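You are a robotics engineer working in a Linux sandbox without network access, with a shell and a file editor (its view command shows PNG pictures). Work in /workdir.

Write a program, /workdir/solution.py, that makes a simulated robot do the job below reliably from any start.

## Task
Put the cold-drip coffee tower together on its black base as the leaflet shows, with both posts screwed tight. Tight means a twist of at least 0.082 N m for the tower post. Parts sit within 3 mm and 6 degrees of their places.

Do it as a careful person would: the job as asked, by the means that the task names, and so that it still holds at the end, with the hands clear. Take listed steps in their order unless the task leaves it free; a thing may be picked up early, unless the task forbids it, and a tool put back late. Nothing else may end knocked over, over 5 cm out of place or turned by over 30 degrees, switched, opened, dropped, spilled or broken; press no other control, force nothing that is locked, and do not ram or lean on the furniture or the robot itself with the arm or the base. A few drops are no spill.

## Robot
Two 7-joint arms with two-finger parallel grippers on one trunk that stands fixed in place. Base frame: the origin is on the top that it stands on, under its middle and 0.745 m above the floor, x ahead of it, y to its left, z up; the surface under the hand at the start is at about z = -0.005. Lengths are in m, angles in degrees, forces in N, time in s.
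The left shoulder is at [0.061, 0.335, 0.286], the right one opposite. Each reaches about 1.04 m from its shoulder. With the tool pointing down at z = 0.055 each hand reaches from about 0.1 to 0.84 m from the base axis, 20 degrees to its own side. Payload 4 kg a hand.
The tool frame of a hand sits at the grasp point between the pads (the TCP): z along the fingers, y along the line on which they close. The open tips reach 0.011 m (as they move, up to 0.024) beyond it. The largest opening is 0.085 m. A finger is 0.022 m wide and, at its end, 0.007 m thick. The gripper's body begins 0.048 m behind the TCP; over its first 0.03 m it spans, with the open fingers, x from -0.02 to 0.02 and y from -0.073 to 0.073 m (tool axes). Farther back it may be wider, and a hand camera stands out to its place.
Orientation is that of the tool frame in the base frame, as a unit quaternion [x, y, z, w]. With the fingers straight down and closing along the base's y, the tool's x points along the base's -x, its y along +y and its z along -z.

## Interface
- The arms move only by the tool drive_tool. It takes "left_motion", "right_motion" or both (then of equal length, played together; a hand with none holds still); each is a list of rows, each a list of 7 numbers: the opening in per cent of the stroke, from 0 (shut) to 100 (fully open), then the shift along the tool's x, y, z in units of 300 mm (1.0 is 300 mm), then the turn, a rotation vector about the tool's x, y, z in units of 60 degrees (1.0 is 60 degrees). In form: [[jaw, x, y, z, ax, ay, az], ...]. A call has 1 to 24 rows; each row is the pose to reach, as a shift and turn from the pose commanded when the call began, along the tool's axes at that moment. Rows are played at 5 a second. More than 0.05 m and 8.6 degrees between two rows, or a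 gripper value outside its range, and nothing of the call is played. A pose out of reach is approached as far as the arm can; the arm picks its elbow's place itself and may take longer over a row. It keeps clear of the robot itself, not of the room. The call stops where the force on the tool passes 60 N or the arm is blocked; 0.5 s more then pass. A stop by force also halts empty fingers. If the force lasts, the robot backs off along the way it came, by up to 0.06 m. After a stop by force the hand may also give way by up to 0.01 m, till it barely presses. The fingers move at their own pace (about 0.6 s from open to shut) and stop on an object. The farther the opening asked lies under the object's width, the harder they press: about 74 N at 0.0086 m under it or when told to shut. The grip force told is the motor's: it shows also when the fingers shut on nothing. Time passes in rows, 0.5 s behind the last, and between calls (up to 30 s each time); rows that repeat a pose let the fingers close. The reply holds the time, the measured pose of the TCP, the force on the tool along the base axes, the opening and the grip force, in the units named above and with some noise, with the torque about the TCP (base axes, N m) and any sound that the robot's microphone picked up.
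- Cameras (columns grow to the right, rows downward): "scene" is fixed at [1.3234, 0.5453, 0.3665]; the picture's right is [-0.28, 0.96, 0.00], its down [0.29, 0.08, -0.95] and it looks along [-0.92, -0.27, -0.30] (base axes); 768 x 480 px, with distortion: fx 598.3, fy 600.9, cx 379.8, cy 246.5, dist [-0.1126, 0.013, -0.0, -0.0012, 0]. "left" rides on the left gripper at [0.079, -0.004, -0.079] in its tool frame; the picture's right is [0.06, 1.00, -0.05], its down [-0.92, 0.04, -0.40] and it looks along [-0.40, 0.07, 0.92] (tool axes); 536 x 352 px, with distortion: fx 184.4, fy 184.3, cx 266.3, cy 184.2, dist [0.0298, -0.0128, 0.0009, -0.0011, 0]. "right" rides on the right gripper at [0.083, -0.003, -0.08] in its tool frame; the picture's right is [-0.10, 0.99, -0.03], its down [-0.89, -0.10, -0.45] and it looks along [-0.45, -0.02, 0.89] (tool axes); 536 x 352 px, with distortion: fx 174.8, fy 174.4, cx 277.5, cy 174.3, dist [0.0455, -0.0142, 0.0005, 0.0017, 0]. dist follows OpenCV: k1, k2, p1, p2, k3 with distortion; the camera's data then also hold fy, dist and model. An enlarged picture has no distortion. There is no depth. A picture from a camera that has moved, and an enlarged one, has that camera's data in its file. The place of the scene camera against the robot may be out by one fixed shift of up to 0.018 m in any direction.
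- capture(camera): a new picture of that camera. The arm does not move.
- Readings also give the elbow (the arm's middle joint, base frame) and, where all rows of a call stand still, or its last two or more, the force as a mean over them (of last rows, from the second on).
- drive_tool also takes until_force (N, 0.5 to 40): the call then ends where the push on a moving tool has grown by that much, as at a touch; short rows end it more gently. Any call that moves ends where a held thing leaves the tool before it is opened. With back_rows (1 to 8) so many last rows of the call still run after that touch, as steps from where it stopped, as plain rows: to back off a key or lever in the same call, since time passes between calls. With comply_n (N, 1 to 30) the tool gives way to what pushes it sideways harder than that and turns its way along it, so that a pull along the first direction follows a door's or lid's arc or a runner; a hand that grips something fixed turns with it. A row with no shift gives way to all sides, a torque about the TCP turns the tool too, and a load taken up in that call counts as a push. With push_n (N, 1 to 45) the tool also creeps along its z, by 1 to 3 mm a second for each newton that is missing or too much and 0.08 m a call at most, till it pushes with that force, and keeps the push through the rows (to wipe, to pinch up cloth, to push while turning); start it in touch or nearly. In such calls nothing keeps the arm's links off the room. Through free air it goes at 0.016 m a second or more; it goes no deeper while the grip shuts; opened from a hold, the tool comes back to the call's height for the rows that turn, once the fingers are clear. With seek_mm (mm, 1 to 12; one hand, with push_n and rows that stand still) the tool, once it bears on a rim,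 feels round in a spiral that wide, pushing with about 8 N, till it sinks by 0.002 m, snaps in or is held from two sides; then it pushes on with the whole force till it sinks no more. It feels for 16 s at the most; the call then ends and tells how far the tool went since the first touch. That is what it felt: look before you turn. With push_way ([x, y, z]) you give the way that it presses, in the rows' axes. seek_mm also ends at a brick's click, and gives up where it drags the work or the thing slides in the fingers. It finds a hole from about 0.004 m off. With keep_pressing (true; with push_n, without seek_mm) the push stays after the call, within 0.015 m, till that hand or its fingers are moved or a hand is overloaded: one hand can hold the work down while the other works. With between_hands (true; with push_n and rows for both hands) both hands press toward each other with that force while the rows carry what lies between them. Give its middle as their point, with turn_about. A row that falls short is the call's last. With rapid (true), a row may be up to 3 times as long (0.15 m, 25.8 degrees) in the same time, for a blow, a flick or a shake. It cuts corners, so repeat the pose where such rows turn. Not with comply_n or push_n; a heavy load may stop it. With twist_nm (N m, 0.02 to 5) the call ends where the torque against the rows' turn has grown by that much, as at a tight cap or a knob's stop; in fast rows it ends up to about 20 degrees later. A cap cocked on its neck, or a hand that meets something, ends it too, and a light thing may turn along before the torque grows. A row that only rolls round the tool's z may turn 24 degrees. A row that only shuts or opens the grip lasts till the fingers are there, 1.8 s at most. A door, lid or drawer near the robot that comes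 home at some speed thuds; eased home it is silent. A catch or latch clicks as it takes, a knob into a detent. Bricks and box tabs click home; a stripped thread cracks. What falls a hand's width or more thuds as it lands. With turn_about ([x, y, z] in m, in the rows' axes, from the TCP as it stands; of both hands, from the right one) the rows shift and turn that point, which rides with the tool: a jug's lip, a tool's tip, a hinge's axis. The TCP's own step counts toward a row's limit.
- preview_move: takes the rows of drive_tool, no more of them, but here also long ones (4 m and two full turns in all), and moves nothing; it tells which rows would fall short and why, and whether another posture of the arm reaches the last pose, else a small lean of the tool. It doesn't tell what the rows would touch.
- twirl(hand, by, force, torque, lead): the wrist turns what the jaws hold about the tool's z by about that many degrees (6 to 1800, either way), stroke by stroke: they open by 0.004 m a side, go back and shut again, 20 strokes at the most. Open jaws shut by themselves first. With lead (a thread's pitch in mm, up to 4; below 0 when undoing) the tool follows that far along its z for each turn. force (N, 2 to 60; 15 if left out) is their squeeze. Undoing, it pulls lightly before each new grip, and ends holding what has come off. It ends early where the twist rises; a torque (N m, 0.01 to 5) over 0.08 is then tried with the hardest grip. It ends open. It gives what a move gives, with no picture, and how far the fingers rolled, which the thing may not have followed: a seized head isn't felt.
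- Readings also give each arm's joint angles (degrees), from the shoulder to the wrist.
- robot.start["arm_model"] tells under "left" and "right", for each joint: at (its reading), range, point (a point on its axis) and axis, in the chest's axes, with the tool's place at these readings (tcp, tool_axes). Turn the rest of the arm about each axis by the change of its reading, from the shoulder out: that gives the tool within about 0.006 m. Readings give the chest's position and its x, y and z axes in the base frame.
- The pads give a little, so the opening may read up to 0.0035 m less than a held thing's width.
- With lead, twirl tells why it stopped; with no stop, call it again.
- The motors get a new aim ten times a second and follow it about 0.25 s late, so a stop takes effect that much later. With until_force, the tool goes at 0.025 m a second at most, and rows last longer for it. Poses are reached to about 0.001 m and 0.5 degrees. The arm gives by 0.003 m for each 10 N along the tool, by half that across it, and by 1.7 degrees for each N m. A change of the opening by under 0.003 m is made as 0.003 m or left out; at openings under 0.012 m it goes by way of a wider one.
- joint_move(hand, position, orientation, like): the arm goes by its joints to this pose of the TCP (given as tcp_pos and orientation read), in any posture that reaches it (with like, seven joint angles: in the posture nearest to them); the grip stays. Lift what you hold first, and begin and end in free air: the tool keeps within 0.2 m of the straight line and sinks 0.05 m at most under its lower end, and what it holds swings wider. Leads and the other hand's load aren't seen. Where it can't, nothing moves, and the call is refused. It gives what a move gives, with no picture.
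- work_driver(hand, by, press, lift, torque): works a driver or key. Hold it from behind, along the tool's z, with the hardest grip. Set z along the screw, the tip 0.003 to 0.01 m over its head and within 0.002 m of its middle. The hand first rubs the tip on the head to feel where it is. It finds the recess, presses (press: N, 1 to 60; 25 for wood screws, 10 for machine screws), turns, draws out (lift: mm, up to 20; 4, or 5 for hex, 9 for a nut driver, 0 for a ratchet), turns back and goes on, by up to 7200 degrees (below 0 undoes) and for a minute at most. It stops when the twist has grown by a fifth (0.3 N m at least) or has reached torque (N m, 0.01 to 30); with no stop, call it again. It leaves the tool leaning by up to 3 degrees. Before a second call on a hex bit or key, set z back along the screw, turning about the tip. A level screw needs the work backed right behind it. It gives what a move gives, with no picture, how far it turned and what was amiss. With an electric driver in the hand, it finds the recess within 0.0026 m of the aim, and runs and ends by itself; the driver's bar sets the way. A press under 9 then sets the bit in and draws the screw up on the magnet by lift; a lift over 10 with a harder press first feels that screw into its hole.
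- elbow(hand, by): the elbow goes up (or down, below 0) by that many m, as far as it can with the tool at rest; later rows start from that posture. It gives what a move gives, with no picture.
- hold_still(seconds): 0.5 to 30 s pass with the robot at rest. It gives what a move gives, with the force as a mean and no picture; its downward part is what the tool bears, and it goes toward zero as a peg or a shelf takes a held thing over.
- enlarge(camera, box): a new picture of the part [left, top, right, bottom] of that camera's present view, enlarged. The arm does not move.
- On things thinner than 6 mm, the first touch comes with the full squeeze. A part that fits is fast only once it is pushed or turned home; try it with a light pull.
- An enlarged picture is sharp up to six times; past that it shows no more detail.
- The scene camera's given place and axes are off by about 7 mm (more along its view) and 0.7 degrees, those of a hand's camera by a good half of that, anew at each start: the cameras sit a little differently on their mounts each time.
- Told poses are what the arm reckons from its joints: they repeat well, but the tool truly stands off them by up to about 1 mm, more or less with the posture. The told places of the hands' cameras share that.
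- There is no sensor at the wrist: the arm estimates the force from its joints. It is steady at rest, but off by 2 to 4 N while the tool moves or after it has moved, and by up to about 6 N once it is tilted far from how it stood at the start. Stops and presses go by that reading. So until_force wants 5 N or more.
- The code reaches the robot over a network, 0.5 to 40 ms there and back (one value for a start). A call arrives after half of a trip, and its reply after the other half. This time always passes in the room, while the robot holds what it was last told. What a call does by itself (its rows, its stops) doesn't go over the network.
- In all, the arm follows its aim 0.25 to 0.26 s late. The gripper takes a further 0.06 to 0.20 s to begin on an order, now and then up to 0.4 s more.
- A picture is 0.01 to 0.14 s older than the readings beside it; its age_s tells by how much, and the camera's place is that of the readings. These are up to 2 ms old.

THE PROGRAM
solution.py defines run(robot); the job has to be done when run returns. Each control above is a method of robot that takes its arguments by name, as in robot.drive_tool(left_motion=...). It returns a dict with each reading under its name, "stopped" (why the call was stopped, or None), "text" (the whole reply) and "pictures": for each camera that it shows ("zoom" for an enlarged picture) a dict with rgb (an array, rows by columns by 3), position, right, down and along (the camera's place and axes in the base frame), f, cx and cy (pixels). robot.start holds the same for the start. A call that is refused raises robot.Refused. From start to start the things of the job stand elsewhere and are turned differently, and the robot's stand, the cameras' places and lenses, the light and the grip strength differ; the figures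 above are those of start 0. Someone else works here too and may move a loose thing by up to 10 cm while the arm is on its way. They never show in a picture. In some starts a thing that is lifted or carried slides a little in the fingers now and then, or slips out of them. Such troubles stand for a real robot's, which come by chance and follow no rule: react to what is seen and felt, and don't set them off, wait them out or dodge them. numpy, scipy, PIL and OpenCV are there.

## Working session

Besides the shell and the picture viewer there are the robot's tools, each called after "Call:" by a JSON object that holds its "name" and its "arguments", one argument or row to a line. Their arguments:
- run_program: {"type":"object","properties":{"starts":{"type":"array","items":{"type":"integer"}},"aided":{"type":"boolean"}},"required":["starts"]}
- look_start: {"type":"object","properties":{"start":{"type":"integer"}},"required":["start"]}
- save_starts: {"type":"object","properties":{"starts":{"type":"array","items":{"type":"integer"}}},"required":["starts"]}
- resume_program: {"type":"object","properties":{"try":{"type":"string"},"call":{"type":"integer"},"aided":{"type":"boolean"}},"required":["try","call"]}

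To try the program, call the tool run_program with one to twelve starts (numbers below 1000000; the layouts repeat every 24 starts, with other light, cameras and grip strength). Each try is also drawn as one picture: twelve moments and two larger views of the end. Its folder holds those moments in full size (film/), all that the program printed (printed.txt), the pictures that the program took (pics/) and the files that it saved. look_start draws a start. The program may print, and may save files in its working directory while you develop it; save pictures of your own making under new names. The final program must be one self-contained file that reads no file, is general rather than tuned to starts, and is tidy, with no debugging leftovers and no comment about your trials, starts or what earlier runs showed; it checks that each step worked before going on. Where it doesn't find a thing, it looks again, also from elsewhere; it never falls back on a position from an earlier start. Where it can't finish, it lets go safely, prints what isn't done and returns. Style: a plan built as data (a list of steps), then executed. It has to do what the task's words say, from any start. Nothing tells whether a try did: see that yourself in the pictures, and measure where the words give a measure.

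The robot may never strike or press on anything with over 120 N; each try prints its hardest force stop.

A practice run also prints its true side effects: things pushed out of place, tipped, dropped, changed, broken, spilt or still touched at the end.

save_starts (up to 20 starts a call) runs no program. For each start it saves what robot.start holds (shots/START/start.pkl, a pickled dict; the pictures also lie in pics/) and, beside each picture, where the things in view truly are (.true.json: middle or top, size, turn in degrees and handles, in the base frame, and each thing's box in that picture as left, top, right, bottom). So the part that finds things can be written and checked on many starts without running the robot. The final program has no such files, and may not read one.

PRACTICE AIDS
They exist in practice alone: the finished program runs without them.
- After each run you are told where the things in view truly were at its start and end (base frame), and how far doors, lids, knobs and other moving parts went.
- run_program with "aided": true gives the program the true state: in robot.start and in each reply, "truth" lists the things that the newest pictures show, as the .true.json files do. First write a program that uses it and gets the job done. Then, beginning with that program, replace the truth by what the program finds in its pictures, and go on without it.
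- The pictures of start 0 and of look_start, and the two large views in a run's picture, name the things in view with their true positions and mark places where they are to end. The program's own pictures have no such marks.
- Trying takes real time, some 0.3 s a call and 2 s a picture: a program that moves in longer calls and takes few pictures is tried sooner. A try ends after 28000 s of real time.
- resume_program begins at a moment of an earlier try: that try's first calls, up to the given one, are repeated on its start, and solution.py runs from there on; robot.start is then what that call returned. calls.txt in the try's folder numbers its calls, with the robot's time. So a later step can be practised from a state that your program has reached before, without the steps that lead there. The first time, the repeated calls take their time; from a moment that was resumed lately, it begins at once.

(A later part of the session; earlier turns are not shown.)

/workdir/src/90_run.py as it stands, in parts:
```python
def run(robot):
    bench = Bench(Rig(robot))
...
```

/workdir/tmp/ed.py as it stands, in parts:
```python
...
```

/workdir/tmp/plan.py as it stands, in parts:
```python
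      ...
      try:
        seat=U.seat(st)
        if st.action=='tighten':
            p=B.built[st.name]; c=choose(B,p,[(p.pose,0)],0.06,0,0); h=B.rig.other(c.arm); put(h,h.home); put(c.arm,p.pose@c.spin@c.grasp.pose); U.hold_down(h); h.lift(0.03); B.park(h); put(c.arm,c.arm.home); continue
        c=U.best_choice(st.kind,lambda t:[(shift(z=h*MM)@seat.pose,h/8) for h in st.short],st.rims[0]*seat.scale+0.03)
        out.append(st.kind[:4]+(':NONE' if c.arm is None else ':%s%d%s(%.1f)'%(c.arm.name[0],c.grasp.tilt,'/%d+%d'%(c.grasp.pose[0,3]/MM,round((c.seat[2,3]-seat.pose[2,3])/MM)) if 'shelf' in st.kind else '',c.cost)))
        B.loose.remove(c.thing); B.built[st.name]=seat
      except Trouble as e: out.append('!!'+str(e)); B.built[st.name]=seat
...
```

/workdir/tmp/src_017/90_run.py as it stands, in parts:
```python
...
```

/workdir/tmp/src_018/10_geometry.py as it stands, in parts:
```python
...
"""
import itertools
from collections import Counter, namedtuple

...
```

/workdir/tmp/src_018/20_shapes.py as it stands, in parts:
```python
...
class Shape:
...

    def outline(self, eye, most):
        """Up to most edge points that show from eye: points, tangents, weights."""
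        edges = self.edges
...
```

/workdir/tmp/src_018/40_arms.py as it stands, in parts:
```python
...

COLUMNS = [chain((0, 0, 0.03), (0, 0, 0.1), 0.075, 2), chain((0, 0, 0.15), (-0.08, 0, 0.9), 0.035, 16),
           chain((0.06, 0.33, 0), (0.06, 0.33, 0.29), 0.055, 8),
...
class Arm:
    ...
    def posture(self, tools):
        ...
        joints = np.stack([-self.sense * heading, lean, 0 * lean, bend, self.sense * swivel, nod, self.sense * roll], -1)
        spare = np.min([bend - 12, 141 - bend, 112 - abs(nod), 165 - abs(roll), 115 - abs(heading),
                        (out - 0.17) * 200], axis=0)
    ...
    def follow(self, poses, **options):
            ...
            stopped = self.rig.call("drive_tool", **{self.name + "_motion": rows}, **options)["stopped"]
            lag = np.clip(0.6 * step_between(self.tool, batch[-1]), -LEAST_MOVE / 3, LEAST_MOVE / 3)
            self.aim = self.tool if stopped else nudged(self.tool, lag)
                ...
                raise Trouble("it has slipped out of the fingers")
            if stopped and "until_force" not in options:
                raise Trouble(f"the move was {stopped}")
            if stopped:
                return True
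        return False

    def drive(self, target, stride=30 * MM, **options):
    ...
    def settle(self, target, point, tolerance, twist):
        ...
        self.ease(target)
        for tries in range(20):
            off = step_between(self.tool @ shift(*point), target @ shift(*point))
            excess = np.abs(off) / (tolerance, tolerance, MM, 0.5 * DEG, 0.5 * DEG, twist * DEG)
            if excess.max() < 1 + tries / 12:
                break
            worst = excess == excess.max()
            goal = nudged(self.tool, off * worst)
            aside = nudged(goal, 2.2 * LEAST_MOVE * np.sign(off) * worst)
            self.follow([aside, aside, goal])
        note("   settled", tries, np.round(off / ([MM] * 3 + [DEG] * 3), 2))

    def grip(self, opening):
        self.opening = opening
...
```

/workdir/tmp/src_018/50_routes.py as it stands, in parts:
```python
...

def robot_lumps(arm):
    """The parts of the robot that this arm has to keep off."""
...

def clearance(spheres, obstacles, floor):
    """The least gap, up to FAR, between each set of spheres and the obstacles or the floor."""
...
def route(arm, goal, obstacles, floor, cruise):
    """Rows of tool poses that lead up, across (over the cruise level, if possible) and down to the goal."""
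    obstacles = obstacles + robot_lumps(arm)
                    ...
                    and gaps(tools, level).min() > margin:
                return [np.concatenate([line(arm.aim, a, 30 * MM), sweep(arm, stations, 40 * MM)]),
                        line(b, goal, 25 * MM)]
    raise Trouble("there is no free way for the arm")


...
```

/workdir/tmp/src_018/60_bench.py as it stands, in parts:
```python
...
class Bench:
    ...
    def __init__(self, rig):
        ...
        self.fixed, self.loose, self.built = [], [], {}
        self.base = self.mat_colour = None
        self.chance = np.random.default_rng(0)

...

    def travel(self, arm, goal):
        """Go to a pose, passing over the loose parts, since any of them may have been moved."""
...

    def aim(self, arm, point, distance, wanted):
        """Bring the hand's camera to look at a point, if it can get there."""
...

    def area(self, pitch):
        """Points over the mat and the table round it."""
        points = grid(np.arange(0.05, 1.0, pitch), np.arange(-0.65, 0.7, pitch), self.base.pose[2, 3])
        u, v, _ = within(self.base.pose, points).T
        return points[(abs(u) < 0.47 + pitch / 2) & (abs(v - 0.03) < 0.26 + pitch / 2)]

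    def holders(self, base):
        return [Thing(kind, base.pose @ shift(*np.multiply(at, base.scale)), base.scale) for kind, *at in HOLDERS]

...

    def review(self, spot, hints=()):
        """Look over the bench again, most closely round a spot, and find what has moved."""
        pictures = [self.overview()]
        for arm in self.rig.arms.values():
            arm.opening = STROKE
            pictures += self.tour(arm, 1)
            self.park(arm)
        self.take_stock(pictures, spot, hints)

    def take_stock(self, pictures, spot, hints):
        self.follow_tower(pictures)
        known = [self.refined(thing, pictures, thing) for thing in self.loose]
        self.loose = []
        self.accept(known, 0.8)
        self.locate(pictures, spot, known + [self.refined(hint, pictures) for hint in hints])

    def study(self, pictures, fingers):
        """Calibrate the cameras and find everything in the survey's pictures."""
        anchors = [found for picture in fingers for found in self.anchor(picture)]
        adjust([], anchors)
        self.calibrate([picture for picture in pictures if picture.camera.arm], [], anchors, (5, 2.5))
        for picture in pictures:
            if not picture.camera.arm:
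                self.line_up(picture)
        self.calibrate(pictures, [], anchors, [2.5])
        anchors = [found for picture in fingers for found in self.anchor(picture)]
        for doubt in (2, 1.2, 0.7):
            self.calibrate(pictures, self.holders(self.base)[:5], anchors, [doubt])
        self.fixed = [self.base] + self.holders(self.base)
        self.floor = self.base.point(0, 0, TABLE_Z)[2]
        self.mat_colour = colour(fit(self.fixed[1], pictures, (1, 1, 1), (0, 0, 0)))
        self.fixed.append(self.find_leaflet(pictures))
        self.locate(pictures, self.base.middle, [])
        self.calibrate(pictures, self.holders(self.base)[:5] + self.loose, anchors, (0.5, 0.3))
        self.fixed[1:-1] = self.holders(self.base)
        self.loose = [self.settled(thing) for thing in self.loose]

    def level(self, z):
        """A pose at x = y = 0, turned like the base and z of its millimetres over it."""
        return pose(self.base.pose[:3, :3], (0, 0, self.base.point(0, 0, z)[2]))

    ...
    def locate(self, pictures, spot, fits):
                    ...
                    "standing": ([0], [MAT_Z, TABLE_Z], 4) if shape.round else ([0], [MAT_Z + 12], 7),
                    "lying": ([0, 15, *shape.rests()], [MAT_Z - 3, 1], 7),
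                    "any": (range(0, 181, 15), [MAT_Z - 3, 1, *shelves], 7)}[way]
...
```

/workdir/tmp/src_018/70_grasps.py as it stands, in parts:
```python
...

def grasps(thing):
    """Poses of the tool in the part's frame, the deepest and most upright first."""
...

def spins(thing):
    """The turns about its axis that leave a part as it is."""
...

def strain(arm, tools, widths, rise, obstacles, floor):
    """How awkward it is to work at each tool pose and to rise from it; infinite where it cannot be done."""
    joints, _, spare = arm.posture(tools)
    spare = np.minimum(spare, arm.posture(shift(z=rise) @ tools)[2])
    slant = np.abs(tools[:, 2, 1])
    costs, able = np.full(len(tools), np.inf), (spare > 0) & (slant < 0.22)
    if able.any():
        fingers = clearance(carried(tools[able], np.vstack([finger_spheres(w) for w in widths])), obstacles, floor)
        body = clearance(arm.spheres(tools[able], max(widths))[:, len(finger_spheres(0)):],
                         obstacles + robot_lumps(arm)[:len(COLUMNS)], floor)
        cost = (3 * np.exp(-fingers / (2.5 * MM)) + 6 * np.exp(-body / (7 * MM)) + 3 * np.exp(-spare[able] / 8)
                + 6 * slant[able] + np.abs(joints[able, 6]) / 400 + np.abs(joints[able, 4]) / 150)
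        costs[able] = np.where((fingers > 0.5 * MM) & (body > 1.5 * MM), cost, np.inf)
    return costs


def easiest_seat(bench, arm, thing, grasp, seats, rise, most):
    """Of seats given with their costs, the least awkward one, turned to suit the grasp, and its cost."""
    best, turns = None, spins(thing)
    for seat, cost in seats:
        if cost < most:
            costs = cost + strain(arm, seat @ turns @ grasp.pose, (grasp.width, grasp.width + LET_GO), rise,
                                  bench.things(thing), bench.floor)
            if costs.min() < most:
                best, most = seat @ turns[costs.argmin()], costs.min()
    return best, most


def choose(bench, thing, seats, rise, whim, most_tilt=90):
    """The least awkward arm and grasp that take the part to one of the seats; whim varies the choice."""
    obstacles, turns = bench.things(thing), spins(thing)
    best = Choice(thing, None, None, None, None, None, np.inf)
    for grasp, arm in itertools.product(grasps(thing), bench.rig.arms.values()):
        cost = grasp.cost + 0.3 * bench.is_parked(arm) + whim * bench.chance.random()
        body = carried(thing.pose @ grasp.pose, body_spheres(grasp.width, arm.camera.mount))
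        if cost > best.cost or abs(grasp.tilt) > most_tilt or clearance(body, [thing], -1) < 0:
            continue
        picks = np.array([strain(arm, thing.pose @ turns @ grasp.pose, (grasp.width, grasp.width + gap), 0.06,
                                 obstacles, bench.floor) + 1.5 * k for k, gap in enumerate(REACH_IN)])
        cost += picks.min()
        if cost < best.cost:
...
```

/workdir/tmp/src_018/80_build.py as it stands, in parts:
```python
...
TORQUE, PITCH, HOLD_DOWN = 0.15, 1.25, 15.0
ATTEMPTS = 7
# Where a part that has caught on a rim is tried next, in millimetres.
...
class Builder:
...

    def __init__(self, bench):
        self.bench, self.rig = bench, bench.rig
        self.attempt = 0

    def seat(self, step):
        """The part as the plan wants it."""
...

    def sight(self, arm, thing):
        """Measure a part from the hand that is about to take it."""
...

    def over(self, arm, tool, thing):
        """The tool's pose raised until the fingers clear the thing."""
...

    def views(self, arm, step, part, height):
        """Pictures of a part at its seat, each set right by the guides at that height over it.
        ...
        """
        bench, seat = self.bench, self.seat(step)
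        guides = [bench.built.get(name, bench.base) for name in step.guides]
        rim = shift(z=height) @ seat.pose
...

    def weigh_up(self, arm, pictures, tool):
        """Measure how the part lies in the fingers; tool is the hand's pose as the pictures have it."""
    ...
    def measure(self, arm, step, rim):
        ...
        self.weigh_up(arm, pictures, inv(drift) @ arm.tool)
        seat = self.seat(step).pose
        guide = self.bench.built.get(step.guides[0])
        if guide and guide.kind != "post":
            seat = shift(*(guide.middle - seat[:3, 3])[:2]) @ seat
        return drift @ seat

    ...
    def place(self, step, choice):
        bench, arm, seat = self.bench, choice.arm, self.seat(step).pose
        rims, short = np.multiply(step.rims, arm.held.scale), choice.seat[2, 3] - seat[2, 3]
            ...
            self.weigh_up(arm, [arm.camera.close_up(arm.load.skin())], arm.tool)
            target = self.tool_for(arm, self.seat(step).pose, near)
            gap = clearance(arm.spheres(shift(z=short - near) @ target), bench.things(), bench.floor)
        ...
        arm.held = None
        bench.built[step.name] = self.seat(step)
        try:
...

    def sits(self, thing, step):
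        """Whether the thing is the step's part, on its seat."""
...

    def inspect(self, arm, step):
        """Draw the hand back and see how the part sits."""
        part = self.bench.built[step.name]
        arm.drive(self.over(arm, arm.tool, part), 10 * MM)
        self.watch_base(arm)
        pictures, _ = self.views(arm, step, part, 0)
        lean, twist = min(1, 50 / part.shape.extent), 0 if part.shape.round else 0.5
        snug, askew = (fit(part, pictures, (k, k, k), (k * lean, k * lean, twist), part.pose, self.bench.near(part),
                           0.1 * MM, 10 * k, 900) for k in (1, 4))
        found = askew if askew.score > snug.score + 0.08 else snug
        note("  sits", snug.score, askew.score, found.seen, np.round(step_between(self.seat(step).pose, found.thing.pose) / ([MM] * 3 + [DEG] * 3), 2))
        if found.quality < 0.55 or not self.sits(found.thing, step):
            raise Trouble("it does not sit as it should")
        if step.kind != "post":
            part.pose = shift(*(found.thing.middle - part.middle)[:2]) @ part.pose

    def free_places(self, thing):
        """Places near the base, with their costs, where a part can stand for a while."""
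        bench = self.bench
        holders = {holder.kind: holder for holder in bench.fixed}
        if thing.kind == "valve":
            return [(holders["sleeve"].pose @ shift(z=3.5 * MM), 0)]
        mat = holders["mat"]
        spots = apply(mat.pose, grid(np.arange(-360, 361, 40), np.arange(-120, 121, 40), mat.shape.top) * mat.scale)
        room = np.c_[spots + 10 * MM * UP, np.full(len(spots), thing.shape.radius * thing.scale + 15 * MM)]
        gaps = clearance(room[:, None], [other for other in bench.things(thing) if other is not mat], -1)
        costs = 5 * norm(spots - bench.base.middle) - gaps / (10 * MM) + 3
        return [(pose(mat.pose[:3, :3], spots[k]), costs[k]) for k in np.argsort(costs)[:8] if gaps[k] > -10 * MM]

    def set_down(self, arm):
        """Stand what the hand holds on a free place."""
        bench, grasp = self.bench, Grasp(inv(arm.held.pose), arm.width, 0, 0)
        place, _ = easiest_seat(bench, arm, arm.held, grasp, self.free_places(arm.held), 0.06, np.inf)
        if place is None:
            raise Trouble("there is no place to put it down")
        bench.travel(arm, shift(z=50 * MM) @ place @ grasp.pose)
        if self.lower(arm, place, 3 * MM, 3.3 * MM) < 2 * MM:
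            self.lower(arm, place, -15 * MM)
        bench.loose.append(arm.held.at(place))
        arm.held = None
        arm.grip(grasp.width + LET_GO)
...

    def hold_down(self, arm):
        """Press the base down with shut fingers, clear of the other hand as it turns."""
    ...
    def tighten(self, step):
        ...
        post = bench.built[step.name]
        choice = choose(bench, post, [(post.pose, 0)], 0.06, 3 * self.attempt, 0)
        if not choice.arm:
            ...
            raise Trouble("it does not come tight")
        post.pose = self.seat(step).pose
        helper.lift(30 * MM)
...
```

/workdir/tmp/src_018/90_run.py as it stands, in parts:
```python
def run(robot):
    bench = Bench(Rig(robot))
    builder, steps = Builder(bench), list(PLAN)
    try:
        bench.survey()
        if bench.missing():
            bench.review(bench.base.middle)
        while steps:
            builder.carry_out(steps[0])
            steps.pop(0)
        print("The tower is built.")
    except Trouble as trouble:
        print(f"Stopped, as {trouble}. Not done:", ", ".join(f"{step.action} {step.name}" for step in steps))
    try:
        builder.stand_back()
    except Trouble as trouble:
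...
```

View /workdir/tmp/a.png

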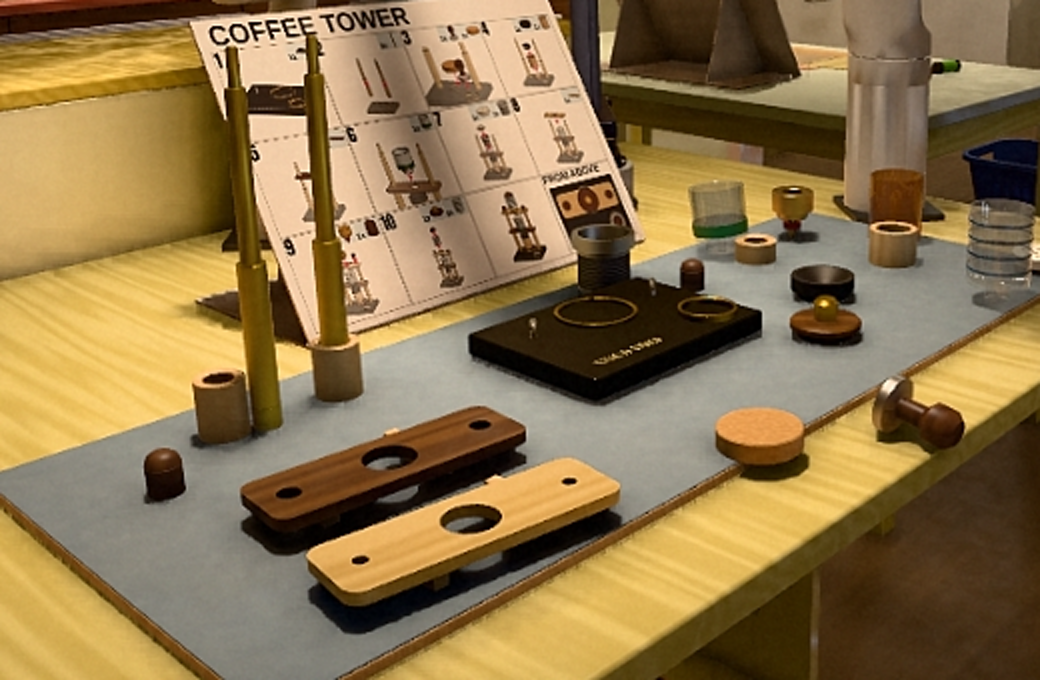

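```bash
cd /workdir/tmp && cat > t.py <<'E'
from ed import sub
sub('20_',
'''    def outline(self, eye, most):
        """Up to most edge''','''    def walls(self):
        """Places (radius, height) spread over the upright outer walls."""
        return [(r, z) for (r, low), (out, high) in zip(self.profile, self.profile[1:]) if r == out and high >= low + 3
                for z in np.linspace(low, high, 2 * int((high - low) / 18) + 3)[1::2]]

    def outline(self, eye, most):
        """Up to most edge''')
sub('40_',
'chain((0, 0, 0.03), (0, 0, 0.1), 0.075, 2)','chain((0, 0, 0), (0, 0, 0.1), 0.058, 4)',
'bend - 12, 141','bend - 22, 141',
'''            lag = np.clip(0.6''','''            short = not stopped and "push_n" not in options and self.falls_short(batch[-1])
            lag = np.clip(0.6''',
'''            if stopped and "until_force" not in options:
                raise Trouble(f"the move was {stopped}")
            if stopped:
                return True
        return False
''','''            if short:
                raise Trouble("the arm does not reach there")
            if stopped and "until_force" not in options:
                raise Trouble(f"the move was {stopped}")
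            if stopped:
                return True
        return False

    def falls_short(self, target):
        """Whether the tool stays far from the target, even after a moment to catch up."""
        if norm(self.tool[:3, 3] - target[:3, 3]) > 15 * MM:
            self.rig.call("hold_still", seconds=1)
        return norm(self.tool[:3, 3] - target[:3, 3]) > 15 * MM
''',
'''            if excess.max() < 1 + tries / 12:
                break
''','''            if excess.max() < 1 + tries / 12:
                note("   settled", tries, np.round(off / ([MM] * 3 + [DEG] * 3), 2))
                return
''',
'''        note("   settled", tries, np.round(off / ([MM] * 3 + [DEG] * 3), 2))

    def grip''','''        raise Trouble("the hand does not settle")

    def grip''',
'for tries in range(20):','for tries in range(30):')
sub('50_',
('def robot_lumps(arm):','def clearance'),'''def trunk_lumps(other, elbow):
    """The trunk, and the other arm up to its elbow with the room that the robot keeps round it."""
    return [Lump(spheres) for spheres in COLUMNS + [chain(other.shoulder, elbow, 0.088, 10)]]


def robot_lumps(arm):
    """The parts of the robot that this arm has to keep off."""
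    other = arm.rig.other(arm)
    wrist = other.tool[:3, 3] - HAND * other.tool[:3, 2]
    hand = carried(other.tool, np.vstack([chain((0, 0, -0.04), (0, 0, -HAND), 0.075, 6), (0.06, 0, -0.12, 0.06)]))
    return trunk_lumps(other, other.elbow) + [Lump(hand), Lump(chain(wrist, other.elbow, 0.06, 7))]


''',
'''    """Rows of tool poses that lead up, across (over the cruise level, if possible) and down to the goal."""''',
'''    """Rows of tool poses, if any, that lead up, across (over the cruise level, if possible) and down to the goal."""''',
'''                return [np.concatenate([line(arm.aim, a, 30 * MM), sweep(arm, stations, 40 * MM)]),
                        line(b, goal, 25 * MM)]
    raise Trouble("there is no free way for the arm")
''','''                across = sweep(arm, stations, (28 if arm.held else 40) * MM)
                return [np.concatenate([line(arm.aim, a, 30 * MM), across]), line(b, goal, 25 * MM)]
    return []
''')
sub('60_',
('    def travel(self','    def aim('),'''    def way(self, arm, goal):
        """The way to a pose, passing over the loose parts, since any of them may have been moved."""
        return route(arm, goal, self.things(), self.floor, self.floor + 0.1 if arm.held else CEILING)

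    def travel(self, arm, goal):
        legs = self.way(arm, goal)
        if not legs:
            raise Trouble("there is no free way for the arm")
        for leg in legs:
            arm.follow(leg)

    def is_parked(self, arm):
        return norm(arm.tool[:3, 3] - arm.home[:3, 3]) < 0.02

    def park(self, arm):
        """Take an arm home, after the other one if that is in its way."""
        other = self.rig.other(arm)
        if self.is_parked(arm):
            return
        if not self.is_parked(other) and not self.way(arm, arm.home):
            self.travel(other, other.home)
        self.travel(arm, arm.home)

''',
('    def area(self','    def holders'),'''    def area(self, pitch):
        """Points over the mat and the table round it."""
        points = grid(np.arange(-0.09, 1.1, pitch), np.arange(-0.79, 0.8, pitch), self.base.pose[2, 3])
        u, v, _ = within(self.base.pose, points).T
        margin = self.margin + pitch / 2
        return points[(abs(u) < 0.47 + margin) & (abs(v - 0.03) < 0.26 + margin)]

''',
'''        self.base = self.mat_colour = None
''','''        self.base, self.mat_colour, self.margin = None, None, 0.0
''',
('    def review(','    def study'),'''    def review(self, spot, hints=()):
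        """Look over the bench again, most closely round a spot, and find what has moved.

        While a part stays missing, each look goes farther afield.
        """
        pictures = [self.overview()]
        for arm in self.rig.arms.values():
            arm.opening = STROKE
            pictures += self.tour(arm, 1)
            self.park(arm)
        self.take_stock(pictures, spot, hints)
        self.margin = min(self.margin + 0.12, 0.36) if self.missing() else 0.0

    def take_stock(self, pictures, spot, hints):
        self.follow_tower(pictures)
        known = [self.refined(thing, pictures, thing) for thing in self.loose]
        for step in PLAN:
            if step.name in self.built and step.kind != "post":
                found = self.seated(self.built[step.name], pictures, 0.3 * MM)
                if found.seen > 0.8 and (found.quality < 0.5 or not self.sits(found.thing, step)):
                    note("DISPLACED", step.name, found.quality, found.seen)
                    known.append(self.refined(self.built.pop(step.name), pictures))
        self.loose = []
        self.accept(known, 0.8)
        self.locate(pictures, spot, known + [self.refined(hint, pictures) for hint in hints])

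    def seat(self, step):
        """The part as the plan wants it."""
        base = self.base
        return Thing(step.kind, base.pose @ shift(*np.multiply((step.x, step.y, step.z), base.scale)), base.scale)

    def seated(self, part, pictures, doubt):
        """The fit of a part that is built in: where it was put, unless it clearly is askew."""
        lean, twist = min(1, 50 / part.shape.extent), 0 if part.shape.round else 0.5
        snug, askew = (fit(part, pictures, (k, k, k), (k * lean, k * lean, twist), part.pose, self.near(part),
                           doubt, 10 * k, 900) for k in (1, 4))
        note("  sits", part.kind, snug.score, askew.score, snug.seen, *[np.round(step_between(part.pose, f.thing.pose) / ([MM] * 3 + [DEG] * 3), 1) for f in (snug, askew)])
        return askew if askew.score > snug.score + 0.08 else snug

    def sits(self, thing, step):
        """Whether the thing is the step's part, on its seat."""
        seat = self.seat(step)
        off = thing.middle - seat.middle
        ends = 0 if thing.shape.round else abs(thing.pose[:3, 0] @ seat.pose[:3, 1]) * thing.extent
        return thing.kind == step.kind and max(norm(off[:2]), off[2], -off[2] / 2, ends) < 2.8 * MM \\
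            and angle(thing.axis, UP) < 5

''',
'"lying": ([0, 15, *shape.rests()]','"lying": ([0, 15, *shape.rests()]')
sub('70_',
('def grasps(thing):','def spins'),'''def bite(width, tilt, drop):
    """The tool, tilted about y, with the origin between its pads and their lowest corner so far under it."""
    sine, cosine = abs(np.sin(tilt * DEG)) + 1e-9, np.cos(tilt * DEG)
    from_side = min(11 * MM, drop / (2 * sine))
    from_tip = min(18 * MM, (drop - from_side * sine) / cosine)
    return turn("y", 180 + tilt) @ shift(np.sign(tilt) * (11 * MM - from_side), 0, from_tip - finger_tip(width))


def grasps(thing):
    """Poses of the tool in the part's frame, the best first; one that has toppled may be taken by any wall."""
    shape, scale, options = thing.shape, thing.scale, []
    offsets = [0] if shape.round else [0, -10, 10, -15, 15, -20, 20, -30, 30, -42, 42]
    for (half, hold, low, cost), tilt, offset in itertools.product(GRIPS[thing.kind], TILTS, offsets):
        tool = shift(offset * scale, 0, hold * scale) @ bite(2 * half * scale, tilt, (hold - low) * scale)
        options.append(Grasp(tool, 2 * half * scale, tilt, cost + abs(tilt) / 25 + abs(offset) / 50))
    lean = angle(thing.axis, UP)
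    walls = shape.walls() if shape.round and lean > 30 else []
    for (half, hold), way, tilt, drop in itertools.product(walls, (lean, -lean), range(-60, 61, 12), (8, 4)):
        tool = shift(z=hold * scale) @ turn("y", way) @ bite(2 * half * scale, tilt, drop * MM)
        cost = 6 - drop / 4 + abs(tilt) / 50 + abs(hold - shape.middle[2]) / 25 + (shape.girth - half) / 10
        options.append(Grasp(tool, 2 * half * scale, way + tilt, cost))
    return sorted(options, key=lambda grasp: grasp.cost)


''',
('def strain(',''),'''def strain(arm, tools, widths, rise, obstacles, floor):
    """How awkward it is to work at each tool pose and to rise from it; infinite where it cannot be done."""
    costs, slant = np.full(len(tools), np.inf), np.abs(tools[:, 2, 1])
    able = (slant < 0.55) & (tools[:, 2, 2] < 0)
    if able.any():
        joints, _, spare = arm.posture(tools)
        spare = np.minimum(spare, arm.posture(shift(z=rise) @ tools)[2])
        able &= spare > 0
    if able.any():
        other = arm.rig.other(arm)
        fingers = clearance(carried(tools[able], np.vstack([finger_spheres(w) for w in widths])),
                            obstacles + [Lump(spheres) for spheres in COLUMNS], floor)
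        body = clearance(arm.spheres(tools[able], max(widths))[:, len(finger_spheres(0)):],
                         obstacles + trunk_lumps(other, other.posture(other.home)[1]), floor)
        cost = (3 * np.exp(-fingers / (2.5 * MM)) + 6 * np.exp(-body / (7 * MM)) + 3 * np.exp(-spare[able] / 8)
                + 8 * slant[able] + np.abs(joints[able, 6]) / 400 + np.abs(joints[able, 4]) / 150)
        costs[able] = np.where((fingers > 0.5 * MM) & (body > 1.5 * MM), cost, np.inf)
    return costs


def easiest_seat(bench, arm, thing, grasp, seats, rise, most):
    """The least awkward seat for this grasp, and its cost; seats are sets of poses with their costs."""
    best = None
    for poses, cost in seats:
        if cost < most:
            costs = cost + strain(arm, poses @ grasp.pose, (grasp.width, grasp.width + LET_GO), rise,
                                  bench.things(thing), bench.floor)
            if costs.min() < most:
                best, most = poses[costs.argmin()], costs.min()
    return best, most


def choose(bench, thing, seats, rise, whim, most_tilt=np.inf):
    """The least awkward arm and grasp that take the part to one of the seats; whim varies the choice."""
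    obstacles, turns = bench.things(thing), spins(thing)
    best = Choice(thing, None, None, None, None, None, np.inf)
    dislike = {arm: 0.3 * bench.is_parked(arm) + whim * bench.chance.random() for arm in bench.rig.arms.values()}
    for grasp, arm in itertools.product(grasps(thing), dislike):
        cost = grasp.cost + dislike[arm] + whim * bench.chance.random()
        if cost > best.cost or abs(grasp.tilt) > most_tilt:
            continue
        hand = np.vstack([finger_spheres(grasp.width + MM), body_spheres(grasp.width, arm.camera.mount)])
        if clearance(carried(thing.pose @ grasp.pose, hand), [thing], -1) < 0:
            continue
        picks = np.array([strain(arm, thing.pose @ turns @ grasp.pose, (grasp.width, grasp.width + gap), 0.06,
                                 obstacles, bench.floor) + 1.5 * k for k, gap in enumerate(REACH_IN)])
        picks += whim * bench.chance.random(len(turns)) / 2
        cost += picks.min()
        if cost < best.cost:
            gap, spin = np.unravel_index(picks.argmin(), picks.shape)
            seat, more = easiest_seat(bench, arm, thing, grasp, seats, rise, best.cost - cost)
            if seat is not None:
                best = Choice(thing, arm, grasp, turns[spin], grasp.width + REACH_IN[gap], seat, cost + more)
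    return best


''')
sub('80_',
('    def __init__(self, bench):','    def sight'),'''    def __init__(self, bench):
        self.bench, self.rig = bench, bench.rig
        self.done, self.attempt = [], 0

''',
('    def over(','    def views'),'''    def over(self, arm, tool, thing, gap=18 * MM):
        """The tool's pose raised along its pads until the fingers clear the thing."""
        way = UP - tool[2, 1] * tool[:3, 1]
        tips = carried(tool, finger_spheres(arm.opening))[:, 2].min()
        return shift(*way / way[2] * max(0, thing.bounds[1][2] + gap - tips)) @ tool

    def reach(self, arm, thing, hold, opening):
        """Bring the open fingers round a part; hold is the tool's pose in its frame."""
        self.bench.park(self.rig.other(arm))
        arm.opening = opening
        self.bench.travel(arm, self.over(arm, thing.pose @ hold, thing))
        self.sight(arm, thing)
        arm.drive(self.over(arm, thing.pose @ hold, thing, 10 * MM))
        arm.ease(thing.pose @ hold)
        self.sight(arm, thing)
        arm.settle(thing.pose @ hold, (0, 0, 0), 0.4 * MM, 0.5)

    def pick(self, choice):
        thing, arm, width = choice.thing, choice.arm, choice.grasp.width
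        thing.pose = thing.pose @ choice.spin
        self.reach(arm, thing, choice.grasp.pose, choice.opening)
        arm.grip(max(0, width - SQUEEZE))
        note("  grip", arm.width / MM, width / MM)
        if not -3.5 * MM < arm.width - width < 2.5 * MM:
            arm.grip(choice.opening)
            raise Trouble("the fingers have not closed on it")
        self.bench.loose.remove(thing)
        arm.held = thing.at(inv(arm.tool) @ thing.pose)
        arm.lift(55 * MM)

''',
('        bench, seat = self.bench, self.seat(step)\n        guides =','    def weigh_up'),'''        bench, seat = self.bench, self.bench.seat(step)
        rim = shift(z=height) @ seat.pose
        low = part.shape.skin[:150, 2]
        points = np.vstack([part.skin()[low < 120], seat.at(rim).skin()[low < 20]])
        nearest = [bench.built.get(name, bench.base) for name in step.guides]
        tower = [thing for thing in [bench.base, *bench.built.values()] if thing is not part]
        drifts = {}
        for camera in (arm.camera, self.rig.cameras["scene"]):
            if camera.arm:
                slack = (1.5, 1.5, 0.8), (0.1, 0.1, 0.3), rim
            else:
                slack = (1.5, 1.5, 0), (0, 0, 0), pose(camera.pose[:3, :3], rim[:3, 3])
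            for guides, margin in ((nearest, 14 * MM), (tower, 50 * MM)):
                picture = camera.close_up(points, margin)
                others = [other for other in bench.near(part) + [part] if other not in guides]
                found = fit(Group(guides), [picture], *slack, others, 0.05 * MM, most=900)
                note("  anchor", camera.name, len(guides), found.score, found.seen, np.round(step_between(rim, found.thing.pose @ rim) / ([MM] * 3 + [DEG] * 3), 2))
                if found.score > 0.36 and found.seen > 0.025:
                    picture.nudge = inv(picture.pose) @ inv(found.thing.pose) @ picture.pose
                    drifts[picture] = found.thing.pose
                    break
            if not drifts:
                raise Trouble("its seat is not to be seen")
        return list(drifts), next(iter(drifts.values()))

''',
'''        seat = self.seat(step).pose
        guide = self.bench.built.get(step.guides[0])
        if guide and guide.kind != "post":
            seat = shift(*(guide.middle - seat[:3, 3])[:2]) @ seat
''','''        seat = self.bench.seat(step).pose
        guide = self.bench.built.get(step.guides[0])
        if guide and guide.kind != "post":
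            off = (guide.middle - seat[:3, 3])[:2]
            seat = shift(*unit(off) * max(0, norm(off) - 0.25 * MM)) @ seat
''',
'choice.arm, self.seat(step).pose','choice.arm, self.bench.seat(step).pose',
'self.tool_for(arm, self.seat(step).pose, near)','self.tool_for(arm, bench.seat(step).pose, near)',
'bench.built[step.name] = self.seat(step)','bench.built[step.name] = bench.seat(step)',
('    def sits(self','    def hold_down'),'''    def inspect(self, arm, step):
        """Draw the hand back and see how the part sits."""
        part = self.bench.built[step.name]
        arm.drive(self.over(arm, arm.tool, part), 10 * MM)
        self.watch_base(arm)
        found = self.bench.seated(part, self.views(arm, step, part, 0)[0], 0.1 * MM)
        if found.quality < 0.55 or not self.bench.sits(found.thing, step):
            raise Trouble("it does not sit as it should")
        if step.kind != "post":
            part.pose = shift(*(found.thing.middle - part.middle)[:2]) @ part.pose

    def free_places(self, thing):
        """Sets of poses, with their costs, in which a part can be left: standing, about to fall upright, or lying."""
        bench, shape = self.bench, thing.shape
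        mat = next(holder for holder in bench.fixed if holder.kind == "mat")
        spots = apply(mat.pose, grid(np.arange(-360, 361, 40), np.arange(-120, 121, 40), mat.shape.top) * mat.scale)
        others = [other for other in bench.things(thing) if other is not mat]
        lying = min(shape.rests(), key=lambda tilt: abs(tilt - 90))
        leans = [0] if not shape.round else [0, lying] if lying < 120 else [0, 30, 50, 65, 76]
        headings, places = turn("z", np.arange(0, 360, 10)), []
        if thing.kind == "valve":
            leans = [lying]
            places = [(shift(z=(stand.shape.top - 21) * stand.scale) @ stand.pose @ headings, 0)
                      for stand in bench.fixed if stand.kind == "stand" and POSTS[1] in bench.built]
        for lean in leans:
            radius = (thing.extent if lean else shape.radius * thing.scale) + 15 * MM
            gaps = clearance(np.c_[spots + 10 * MM * UP, np.full(len(spots), radius)][:, None], others, -1)
            costs = 5 * norm(spots - bench.base.middle) + (FAR - gaps) / (10 * MM) + lean / 8
            tilted = [thing.at(turn("y", way)) for way in {lean, -lean}]
            poses = np.concatenate([headings @ shift(*-part.middle[:2], -part.skin(None)[:, 2].min()) @ part.pose
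                                    for part in tilted])
            places += [(shift(*spots[k]) @ poses, costs[k]) for k in np.argsort(costs)[:8] if gaps[k] > -10 * MM]
        return places

    def set_down(self, arm):
        """Leave what the hand holds on a free place."""
        bench = self.bench
        with contextlib.suppress(Trouble):
            self.weigh_up(arm, [arm.camera.close_up(arm.load.skin())], arm.tool)
        grasp = Grasp(inv(arm.held.pose), arm.width, 0, 0)
        place, _ = easiest_seat(bench, arm, arm.held, grasp, self.free_places(arm.held), 0.06, np.inf)
        if place is None:
            raise Trouble("there is no place to put it down")
        note("  set down", np.round(place[:3, 3] / MM), angle(place[:3, 2], UP))
        bench.travel(arm, shift(z=40 * MM) @ place @ grasp.pose)
        if self.lower(arm, place, 3 * MM, 3.3 * MM) < 2 * MM:
            self.lower(arm, place, -15 * MM)
        self.let_go(arm)

    def let_go(self, arm):
        part, arm.held = arm.load, None
        self.bench.loose.append(self.bench.settled(part))
        arm.grip(arm.width + LET_GO)
        arm.drive(self.over(arm, arm.tool, part), 10 * MM)

    def best_choice(self, things, seats_for, rise):
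        choices = (choose(self.bench, thing, seats_for(thing), rise, 1.5 * max(0, self.attempt - 1)) for thing in things)
        return min((choice for choice in choices if choice.arm), key=lambda choice: choice.cost, default=None)

    def move_aside(self, things):
        """Take one of the things to a free place; returns whether there is a way to."""
        choice = self.best_choice(things, self.free_places, 0.06)
        if choice:
            note(choice.thing.kind, "aside", choice.arm.name, choice.grasp.tilt, choice.cost)
            self.pick(choice)
            self.set_down(choice.arm)
            if angle(self.bench.loose[-1].axis, UP) > 10:
                self.look_again()
        return bool(choice)

    def put(self, step):
        """Bring a part to its seat; where no one grasp serves, first move it or its neighbour aside."""
        bench = self.bench
        for _ in range(4):
            seat, parts = bench.seat(step), [thing for thing in bench.loose if thing.kind == step.kind]
            if not parts:
                raise Trouble("it is not to be seen")
            for part in parts:
                if bench.sits(part, step):
                    note(step.name, "is there")
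                    bench.loose.remove(part)
                    bench.built[step.name] = seat
                    return
            seats = [(shift(z=short * MM) @ seat.pose @ spins(seat), short / 8) for short in step.short]
            choice = self.best_choice(parts, lambda thing: seats, step.rims[0] * seat.scale + 0.03)
            if choice:
                note(step.name, choice.arm.name, choice.grasp.tilt, choice.grasp.pose[0, 3] / MM, choice.cost)
                self.pick(choice)
                self.place(step, choice)
                return
            neighbours = [thing for thing in bench.loose
                          if thing not in parts and thing.distance(parts[0].skin()).min() < 20 * MM]
            if not (self.move_aside(parts) or self.move_aside(neighbours)):
                break
        raise Trouble("there is no way to take it")

''',
'choose(bench, post, [(post.pose, 0)], 0.06, 3 * self.attempt, 0)','choose(bench, post, [(post.pose @ spins(post), 0)], 0.06, 2 * self.attempt, 0)',
('        post.pose = self.seat(step).pose',''),'''        post.pose = bench.seat(step).pose
        helper.lift(30 * MM)
        arm.grip(choice.opening)
        self.inspect(arm, step)
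        bench.park(helper)

    def stand_back(self):
        """Put down what the hands hold, straight below if there is no better place, and draw them clear."""
        for arm in sorted(self.rig.arms.values(), key=lambda arm: arm.held is None):
            if arm.held:
                with contextlib.suppress(Trouble):
                    self.set_down(arm)
            if arm.held:
                arm.drive(shift(z=self.bench.floor - arm.load.bounds[0][2]) @ arm.tool, 3.3 * MM, until_force=TOUCH)
                self.let_go(arm)
            self.bench.park(arm)

    def look_again(self):
        """Stand back and see how things are; a part that is off its seat has to be put there again."""
        spot = min(self.rig.arms.values(), key=self.bench.is_parked).tool[:3, 3]
        self.stand_back()
        self.bench.review(spot, [self.bench.seat(step) for step in self.undone()[:1]])
        self.done = [step for step in self.done if step.name in self.bench.built]

    def undone(self):
        return [step for step in PLAN if step not in self.done]

    def build(self):
        """Do the steps in their order, looking again after each trouble and after the last one."""
        troubles, unsure = Counter(), bool(self.bench.missing())
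        while self.undone() or unsure:
            task = "look over the bench"
            try:
                if unsure:
                    self.look_again()
                    unsure = False
                    continue
                step = self.undone()[0]
                task = f"{step.action} the {step.name}"
                self.attempt = troubles[task]
                self.carry_out(step)
                unsure = not self.undone()
            except Trouble as trouble:
                print(f"Could not {task}: {trouble}.")
                note("TROUBLE", task, trouble)
                troubles[task] += 1
                unsure = True
                if troubles[task] == ATTEMPTS:
                    raise

    def carry_out(self, step):
        getattr(self, step.action)(step)
        self.done.append(step)


''','ATTEMPTS = 7','ATTEMPTS = 8')
sub('10_','import itertools\n','import contextlib\nimport itertools\n')
open('/workdir/src/90_run.py','w').write('''def run(robot):
    bench = Bench(Rig(robot))
    builder = Builder(bench)
    try:
        bench.survey()
        builder.build()
        print("The tower is built.")
    except Trouble as trouble:
        undone = [f"{step.action} the {step.name}" for step in builder.undone()] or ["the last check"]
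        print(f"Stopped, as {trouble}. Not done: {', '.join(undone)}.")
    try:
        builder.stand_back()
    except Trouble as trouble:
        print(f"The hands are not clear: {trouble}.")
''')
E
python t.py && sed -i 's/seat=U.seat(st)/seat=B.seat(st)/; s/\[(p.pose,0)\]/[(p.pose@spins(p),0)]/; s/c=U.best_choice(st.kind,lambda t:\[(shift(z=h\*MM)@seat.pose,h\/8)/P=[t for t in B.loose if t.kind==st.kind]; c=U.best_choice(P,lambda t:[(shift(z=h*MM)@seat.pose@spins(seat),h\/8)/; s/if c.arm is None else/if c is None else/; s/B.loose.remove(c.thing);/[B.loose.remove(t) for t in ([c.thing] if c else P[:1])];/' plan.py && (python plan.py 0 2 3 10 15 > o0 & python plan.py 17 18 19 20 22 > o1; wait; cat o0 o1 | sed 's/\[[^]]*\]//g')
```

```text
0 10s post:l15(1.4) right 3.1  35.0 post:l31(1.9) right 3.2  35.0 cork:l0(4.9) tamp:l-15(1.4) cara:l0(2.6) funn:l0(3.0) dark:l15/-39+8(8.1) cup:r15(2.8) bask:l-7(1.9) spre:r15(2.9) pale:l15/4+0(1.6) valv:r39(3.6) knob:l0(1.3) knob:l0(1.6) flas:r23(1.9) lid:r31(1.9)
2 15s post:r0(0.5) left 2.9  50.0 post:r0(0.5) left 3.0  35.0 cork:l53(6.4) tamp:l0(1.0) cara:l0(3.0) funn:r-7(2.8) dark:r7/-26+16(5.7) cup:r0(0.8) bask:l0(1.3) spre:r7(1.9) pale:r0/0+0(1.0) valv:r0(1.1) knob:r0(1.5) knob:r0(1.5) flas:r0(0.9) lid:r7(0.9)
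3 15s post:r0(0.5) left 3.0  50.0 post:r0(0.5) left 2.9  35.0 cork:l53(5.1) tamp:r0(1.4) cara:r0(2.4) funn:r0(2.6) dark:r7/-26+16(5.7) cup:r0(0.8) bask:r0(1.4) spre:r7(2.1) pale:r0/0+0(1.0) valv:r0(1.1) knob:r15(2.1) knob:r-15(2.2) flas:r0(0.8) lid:r-15(2.0)
10 15s post:r0(0.5) right 2.7  35.0 post:r0(0.6) left 3.0  35.0 cork:l0(5.2) tamp:r-15(1.3) cara:r0(2.4) funn:r0(2.6) dark:r15/-38+4(7.1) cup:l-15(3.5) bask:r0(1.5) spre:r7(1.9) pale:r0/0+0(1.0) valv:r-7(1.8) knob:r0(1.5) knob:r0(1.6) flas:r23(1.5) lid:r7(1.0)
15 18s post:r0(0.6) right 2.5  20.0 post:NONE left 2.8  35.0 cork:l0(4.6) tamp:l74(8.8) cara:r-7(2.7) funn:r-7(2.5) dark:r7/-27+16(6.0) cup:r0(0.9) bask:l-7(1.9) spre:l-7(2.7) pale:l31/5+0(2.4) valv:r0(1.1) knob:r0(1.2) knob:r7(1.8) flas:r15(1.3) lid:r7(1.0)
17 14s post:r0(0.5) right 2.6  35.0 post:r0(0.6) left 2.8  35.0 cork:NONE tamp:r0(1.1) cara:l0(2.7) funn:r39(8.6) dark:r7/-27+16(5.7) cup:r0(0.8) bask:l0(1.6) spre:r0(1.8) pale:l23/5+0(2.0) valv:l0(1.4) knob:r0(1.5) knob:l-15(2.6) flas:NONE lid:r15(1.2)
18 15s post:r0(0.5) left 2.8  35.0 post:r0(0.6) left 3.1  35.0 cork:r0(5.2) tamp:l-7(1.3) cara:r0(2.6) funn:r0(2.7) dark:r7/-25+8(4.3) cup:r0(0.9) bask:r0(1.4) spre:r23(3.3) pale:l31/5+0(2.1) valv:r0(1.5) knob:r7(1.9) knob:r0(2.2) flas:r0(0.7) lid:r0(0.9)
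19 14s post:r0(0.5) left 3.0  50.0 post:r0(0.5) left 2.9  35.0 !!there is no free way for the arm cork:r0(4.6) tamp:r0(0.7) cara:r0(2.0) funn:l-7(2.8) dark:r7/-27+16(5.2) cup:r0(0.5) bask:r0(1.3) spre:r0(1.5) pale:r0/-14+0(1.3) valv:NONE knob:r0(1.0) knob:r0(1.5) flas:r15(0.9) lid:r7(0.7)
20 15s post:r0(0.5) left 3.0  50.0 post:r0(0.5) left 2.9  35.0 cork:r0(5.0) tamp:r0(1.0) cara:r0(2.7) funn:l-7(3.2) dark:r7/-27+16(5.7) cup:r0(0.9) bask:l53(4.7) spre:l7(1.7) pale:r0/9+0(1.2) valv:r0(1.1) knob:r0(1.3) knob:r-7(2.4) flas:r0(0.8) lid:r0(1.0)
22 16s post:r0(0.5) right 2.7  35.0 post:r0(0.6) left 2.9  35.0 cork:r0(5.0) tamp:l0(1.1) cara:r0(3.3) funn:r0(2.7) dark:r0/-19+16(5.5) cup:r0(0.8) bask:r7(1.7) spre:r7(2.2) pale:l23/5+0(1.8) valv:r15(1.6) knob:r0(1.2) knob:r0(1.6) flas:r0(0.8) lid:r7(0.9)
```

```bash
cd /workdir/tmp && cat > t.py <<'E'
from plan import *
import stock
for s,kind in((17,'cork pad'),(17,'flask'),(19,'valve')):
    B=bench(s); U=Builder(B); P=[t for t in B.loose if t.kind==kind]; print(s,kind,B.missing(),[(t.middle,angle(t.axis,UP),t.axis) for t in P])
    if P:
        print([(t.kind,round(t.distance(P[0].skin()).min()/MM)) for t in B.things(P[0]) if t.distance(P[0].skin()).min()<0.04])
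        t0=time.time(); c=U.best_choice(P,U.free_places,0.06); print(time.time()-t0,c and (c.arm.name,c.grasp.tilt,c.cost,c.seat[:3,3],angle(c.seat[:3,2],UP)))
for k in (1,2,3):
    t0=time.time(); B,P=stock.restock('018_start1',k); print(time.time()-t0); U=Builder(B); P=[t for t in B.loose if t.kind=='flask']; st=PLAN[-2]; seat=B.seat(st)
    t0=time.time();c=U.best_choice(P,lambda t:[(seat.pose@spins(seat),0)],0.05); print(time.time()-t0,c and (c.arm.name,c.grasp.tilt,c.cost))
    t0=time.time(); c=U.best_choice(P,U.free_places,0.06); print(time.time()-t0,c and (c.arm.name,c.grasp.tilt,c.cost,c.seat[:3,3],angle(c.seat[:3,2],UP)))
E
python t.py | grep -v sits
```

```text
17 cork pad Counter() [(array([0.09, 0.31, 0.01]), np.float64(17.58720250779029), array([-0.24,  0.18,  0.95]))]
[('funnel', 28)]
0.39067983627319336 None
17 flask Counter() [(array([0.05, 0.01, 0.05]), np.float64(5.883991619603704), array([-0.08,  0.07,  0.99]))]
[]
0.5092201232910156 None
19 valve Counter() [(array([0.23, 0.25, 0.03]), np.float64(90.00053014038761), array([-0.81,  0.58, -0.  ]))]
[('mat', 1), ('sleeve', 11), ('cup', 34)]
1.4474220275878906 ('left', np.float64(-126.00053014038761), np.float64(20.62880453996491), array([0.43, 0.16, 0.03]), np.float64(90.0))
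  tower 0.57 5.11 [ 0.45 -0.01  0.    0.   -0.    0.04]
found lid 0.84 [252. 176.  21.] 0.39
found flask 0.83 [78. 59. 25.] 89.93
28.464116096496582
3.035909414291382 ('left', np.float64(-89.92825012097991), np.float64(12.659022045583633))
3.5632054805755615 ('right', np.float64(-113.92825012097991), np.float64(17.903352566247623), array([0.44, 0.18, 0.03]), np.float64(90.0))
  tower 0.59 4.75 [-0.08 -0.05  0.   -0.   -0.    0.04]
found lid 0.81 [251. 176.  21.] 0.37
55.3512601852417
1.7642974853515625e-05 None
3.0994415283203125e-06 None
  tower 0.56 5.20 [-0.19 -0.08  0.   -0.   -0.    0.09]
found lid 0.84 [252. 176.  21.] 0.48
56.06187582015991
1.239776611328125e-05 None
2.6226043701171875e-06 None
```

```bash
cd /workdir/tmp && cat restudy.py study.py | head -60; cat > t.py <<'E'
from stock import *
print([(t['name'],t['centre'],t['tilt']) for t in truth(17)])
R=Rec('018_start1'); ims=[]
fl=Thing('flask',shift(0.078,0.059,0.025)@turn('y',90)@shift(z=-0.042),MM)
for k in (2,3):
    d=R.stocks[k]; cams={}; P=[R.pic(r,cams) for r in d['pics']]
    for p in P:
        big=Thing('base',shift(0.078,0.059,0.03),0.7*MM)
        im=draw(p,[],crop=big,size=200); cv2.putText(im,'%s %.2f'%(p.camera.name,p.shows(fl.skin()).mean()),(4,14),0,0.45,(0,255,255),1); ims.append(im)
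    ims+= [ims[0]*0]*(-len(ims)%9)
tile(ims,6)
B=load(R,d); print(within(B.base.pose,fl.middle))
E
python t.py
```

```text
from rec import *
import lib
class RR:
    class Refused(Exception): pass
    def __init__(s,st): s.start=st
def restudy(run):
    R=Rec(run); cams={}; pics=[R.pic(r,cams) for r in R.survey[0]]; F=[R.pic(r,cams) for r in R.survey[1]]
    B=Bench(Rig(RR(R.start))); B.base=Thing(*R.survey[2]); t0=time.time(); L=[]; lib.note=lambda *a:L.append(a)
    B.study(pics,F)
    print(run,'%.0fs'%(time.time()-t0),'scale %.4f'%(B.base.scale/MM),len(B.loose),['%s %.2f'%a[1:3] if a[0]=='found' else a for a in L if a[0]!='found' or a[2]<0.83 or a[4]>10])
    for k,c in cams.items(): print('  ',k,six(c.fix),['%.2f'%fit(B.base,[p],(0,0,0),(0,0,0),others=B.near(B.base)).score for p in pics if p.camera is c])
    return B,pics
if __name__=='__main__':
    for r in sys.argv[1:]: restudy(r)
from cal import *
import lib
def studied(s):
    allp,cams=survey(s); pics=[p for p in allp if p.tag=='survey']; F={}
    for p in allp:
        if p.tag=='pads' and np.allclose((p.d['tool']@p.d['mount']),p.told,atol=2e-3): F.setdefault(p.camera,p)
    rig=Rig(FakeRobot(s)); B=Bench(rig); t0=time.time(); L=[]; lib.note=lambda *a:L.append(a)
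    B.base=B.guess_base([c.first_picture() for c in rig.cameras.values()][:2]+pics[-1:]); t1=time.time()
    B.study(pics,list(F.values())); T=true_things(s,B.base.scale); bad=[]
    for t in T:
        n=min([o for o in B.loose if o.kind==t.kind],key=lambda o:norm(o.middle-t.middle),default=None)
        if n is None: bad.append('MISSING '+t.kind)
        elif norm(n.middle-t.middle)>2.5*MM or abs(angle(n.axis,UP)-t.tilt)>2.5: bad.append('%s off %.1f tilt %.0f/%d'%(t.kind,norm(n.middle-t.middle)/MM,angle(n.axis,UP),t.tilt))
    print(s,'%.0f+%.0fs'%(t1-t0,time.time()-t1),'scale %.4f'%(B.base.scale/SC[s]),bad,['%s %.2f'%a[1:3] for a in L if a[2]<0.83 or not a[3]],flush=True)
    pickle.dump(dict(fixed=[(t.kind,t.pose,t.scale) for t in B.fixed],loose=[(t.kind,t.pose,t.scale) for t in B.loose],floor=B.floor),open(f'/workdir/tmp/bench{s}.pkl','wb'))
if __name__=='__main__':
    for s in sys.argv[1:]: studied(int(s))
[('brewing cup', [0.412, 0.16, 0.036], 0), ('coffee tamper', [0.369, 0.242, 0.031], 0), ('cork pad', [0.533, 0.2, 0.009], 14), ('dark tower shelf', [0.692, -0.174, 0.02], 0), ('drip valve', [0.428, 0.282, 0.029], 0), ('filter basket', [0.596, 0.149, 0.026], 16), ('flask lid', [0.295, 0.373, 0.019], 0), ('funnel top', [0.184, 0.309, 0.012], 20), ('pale tower shelf', [0.746, -0.103, 0.02], 0), ('post knob', [0.365, -0.057, 0.017], 0), ('post knob', [0.545, -0.306, 0.009], 0), ('small carafe', [0.303, -0.026, 0.037], 0), ('tower post', [0.549, -0.21, 0.129], 0), ('tower post', [0.613, -0.27, 0.129], 0), ('water flask', [0.246, 0.108, 0.049], 0), ('water spreader', [0.206, 0.17, 0.013], 0)]
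[-0.29 -0.19 -0.  ]
```

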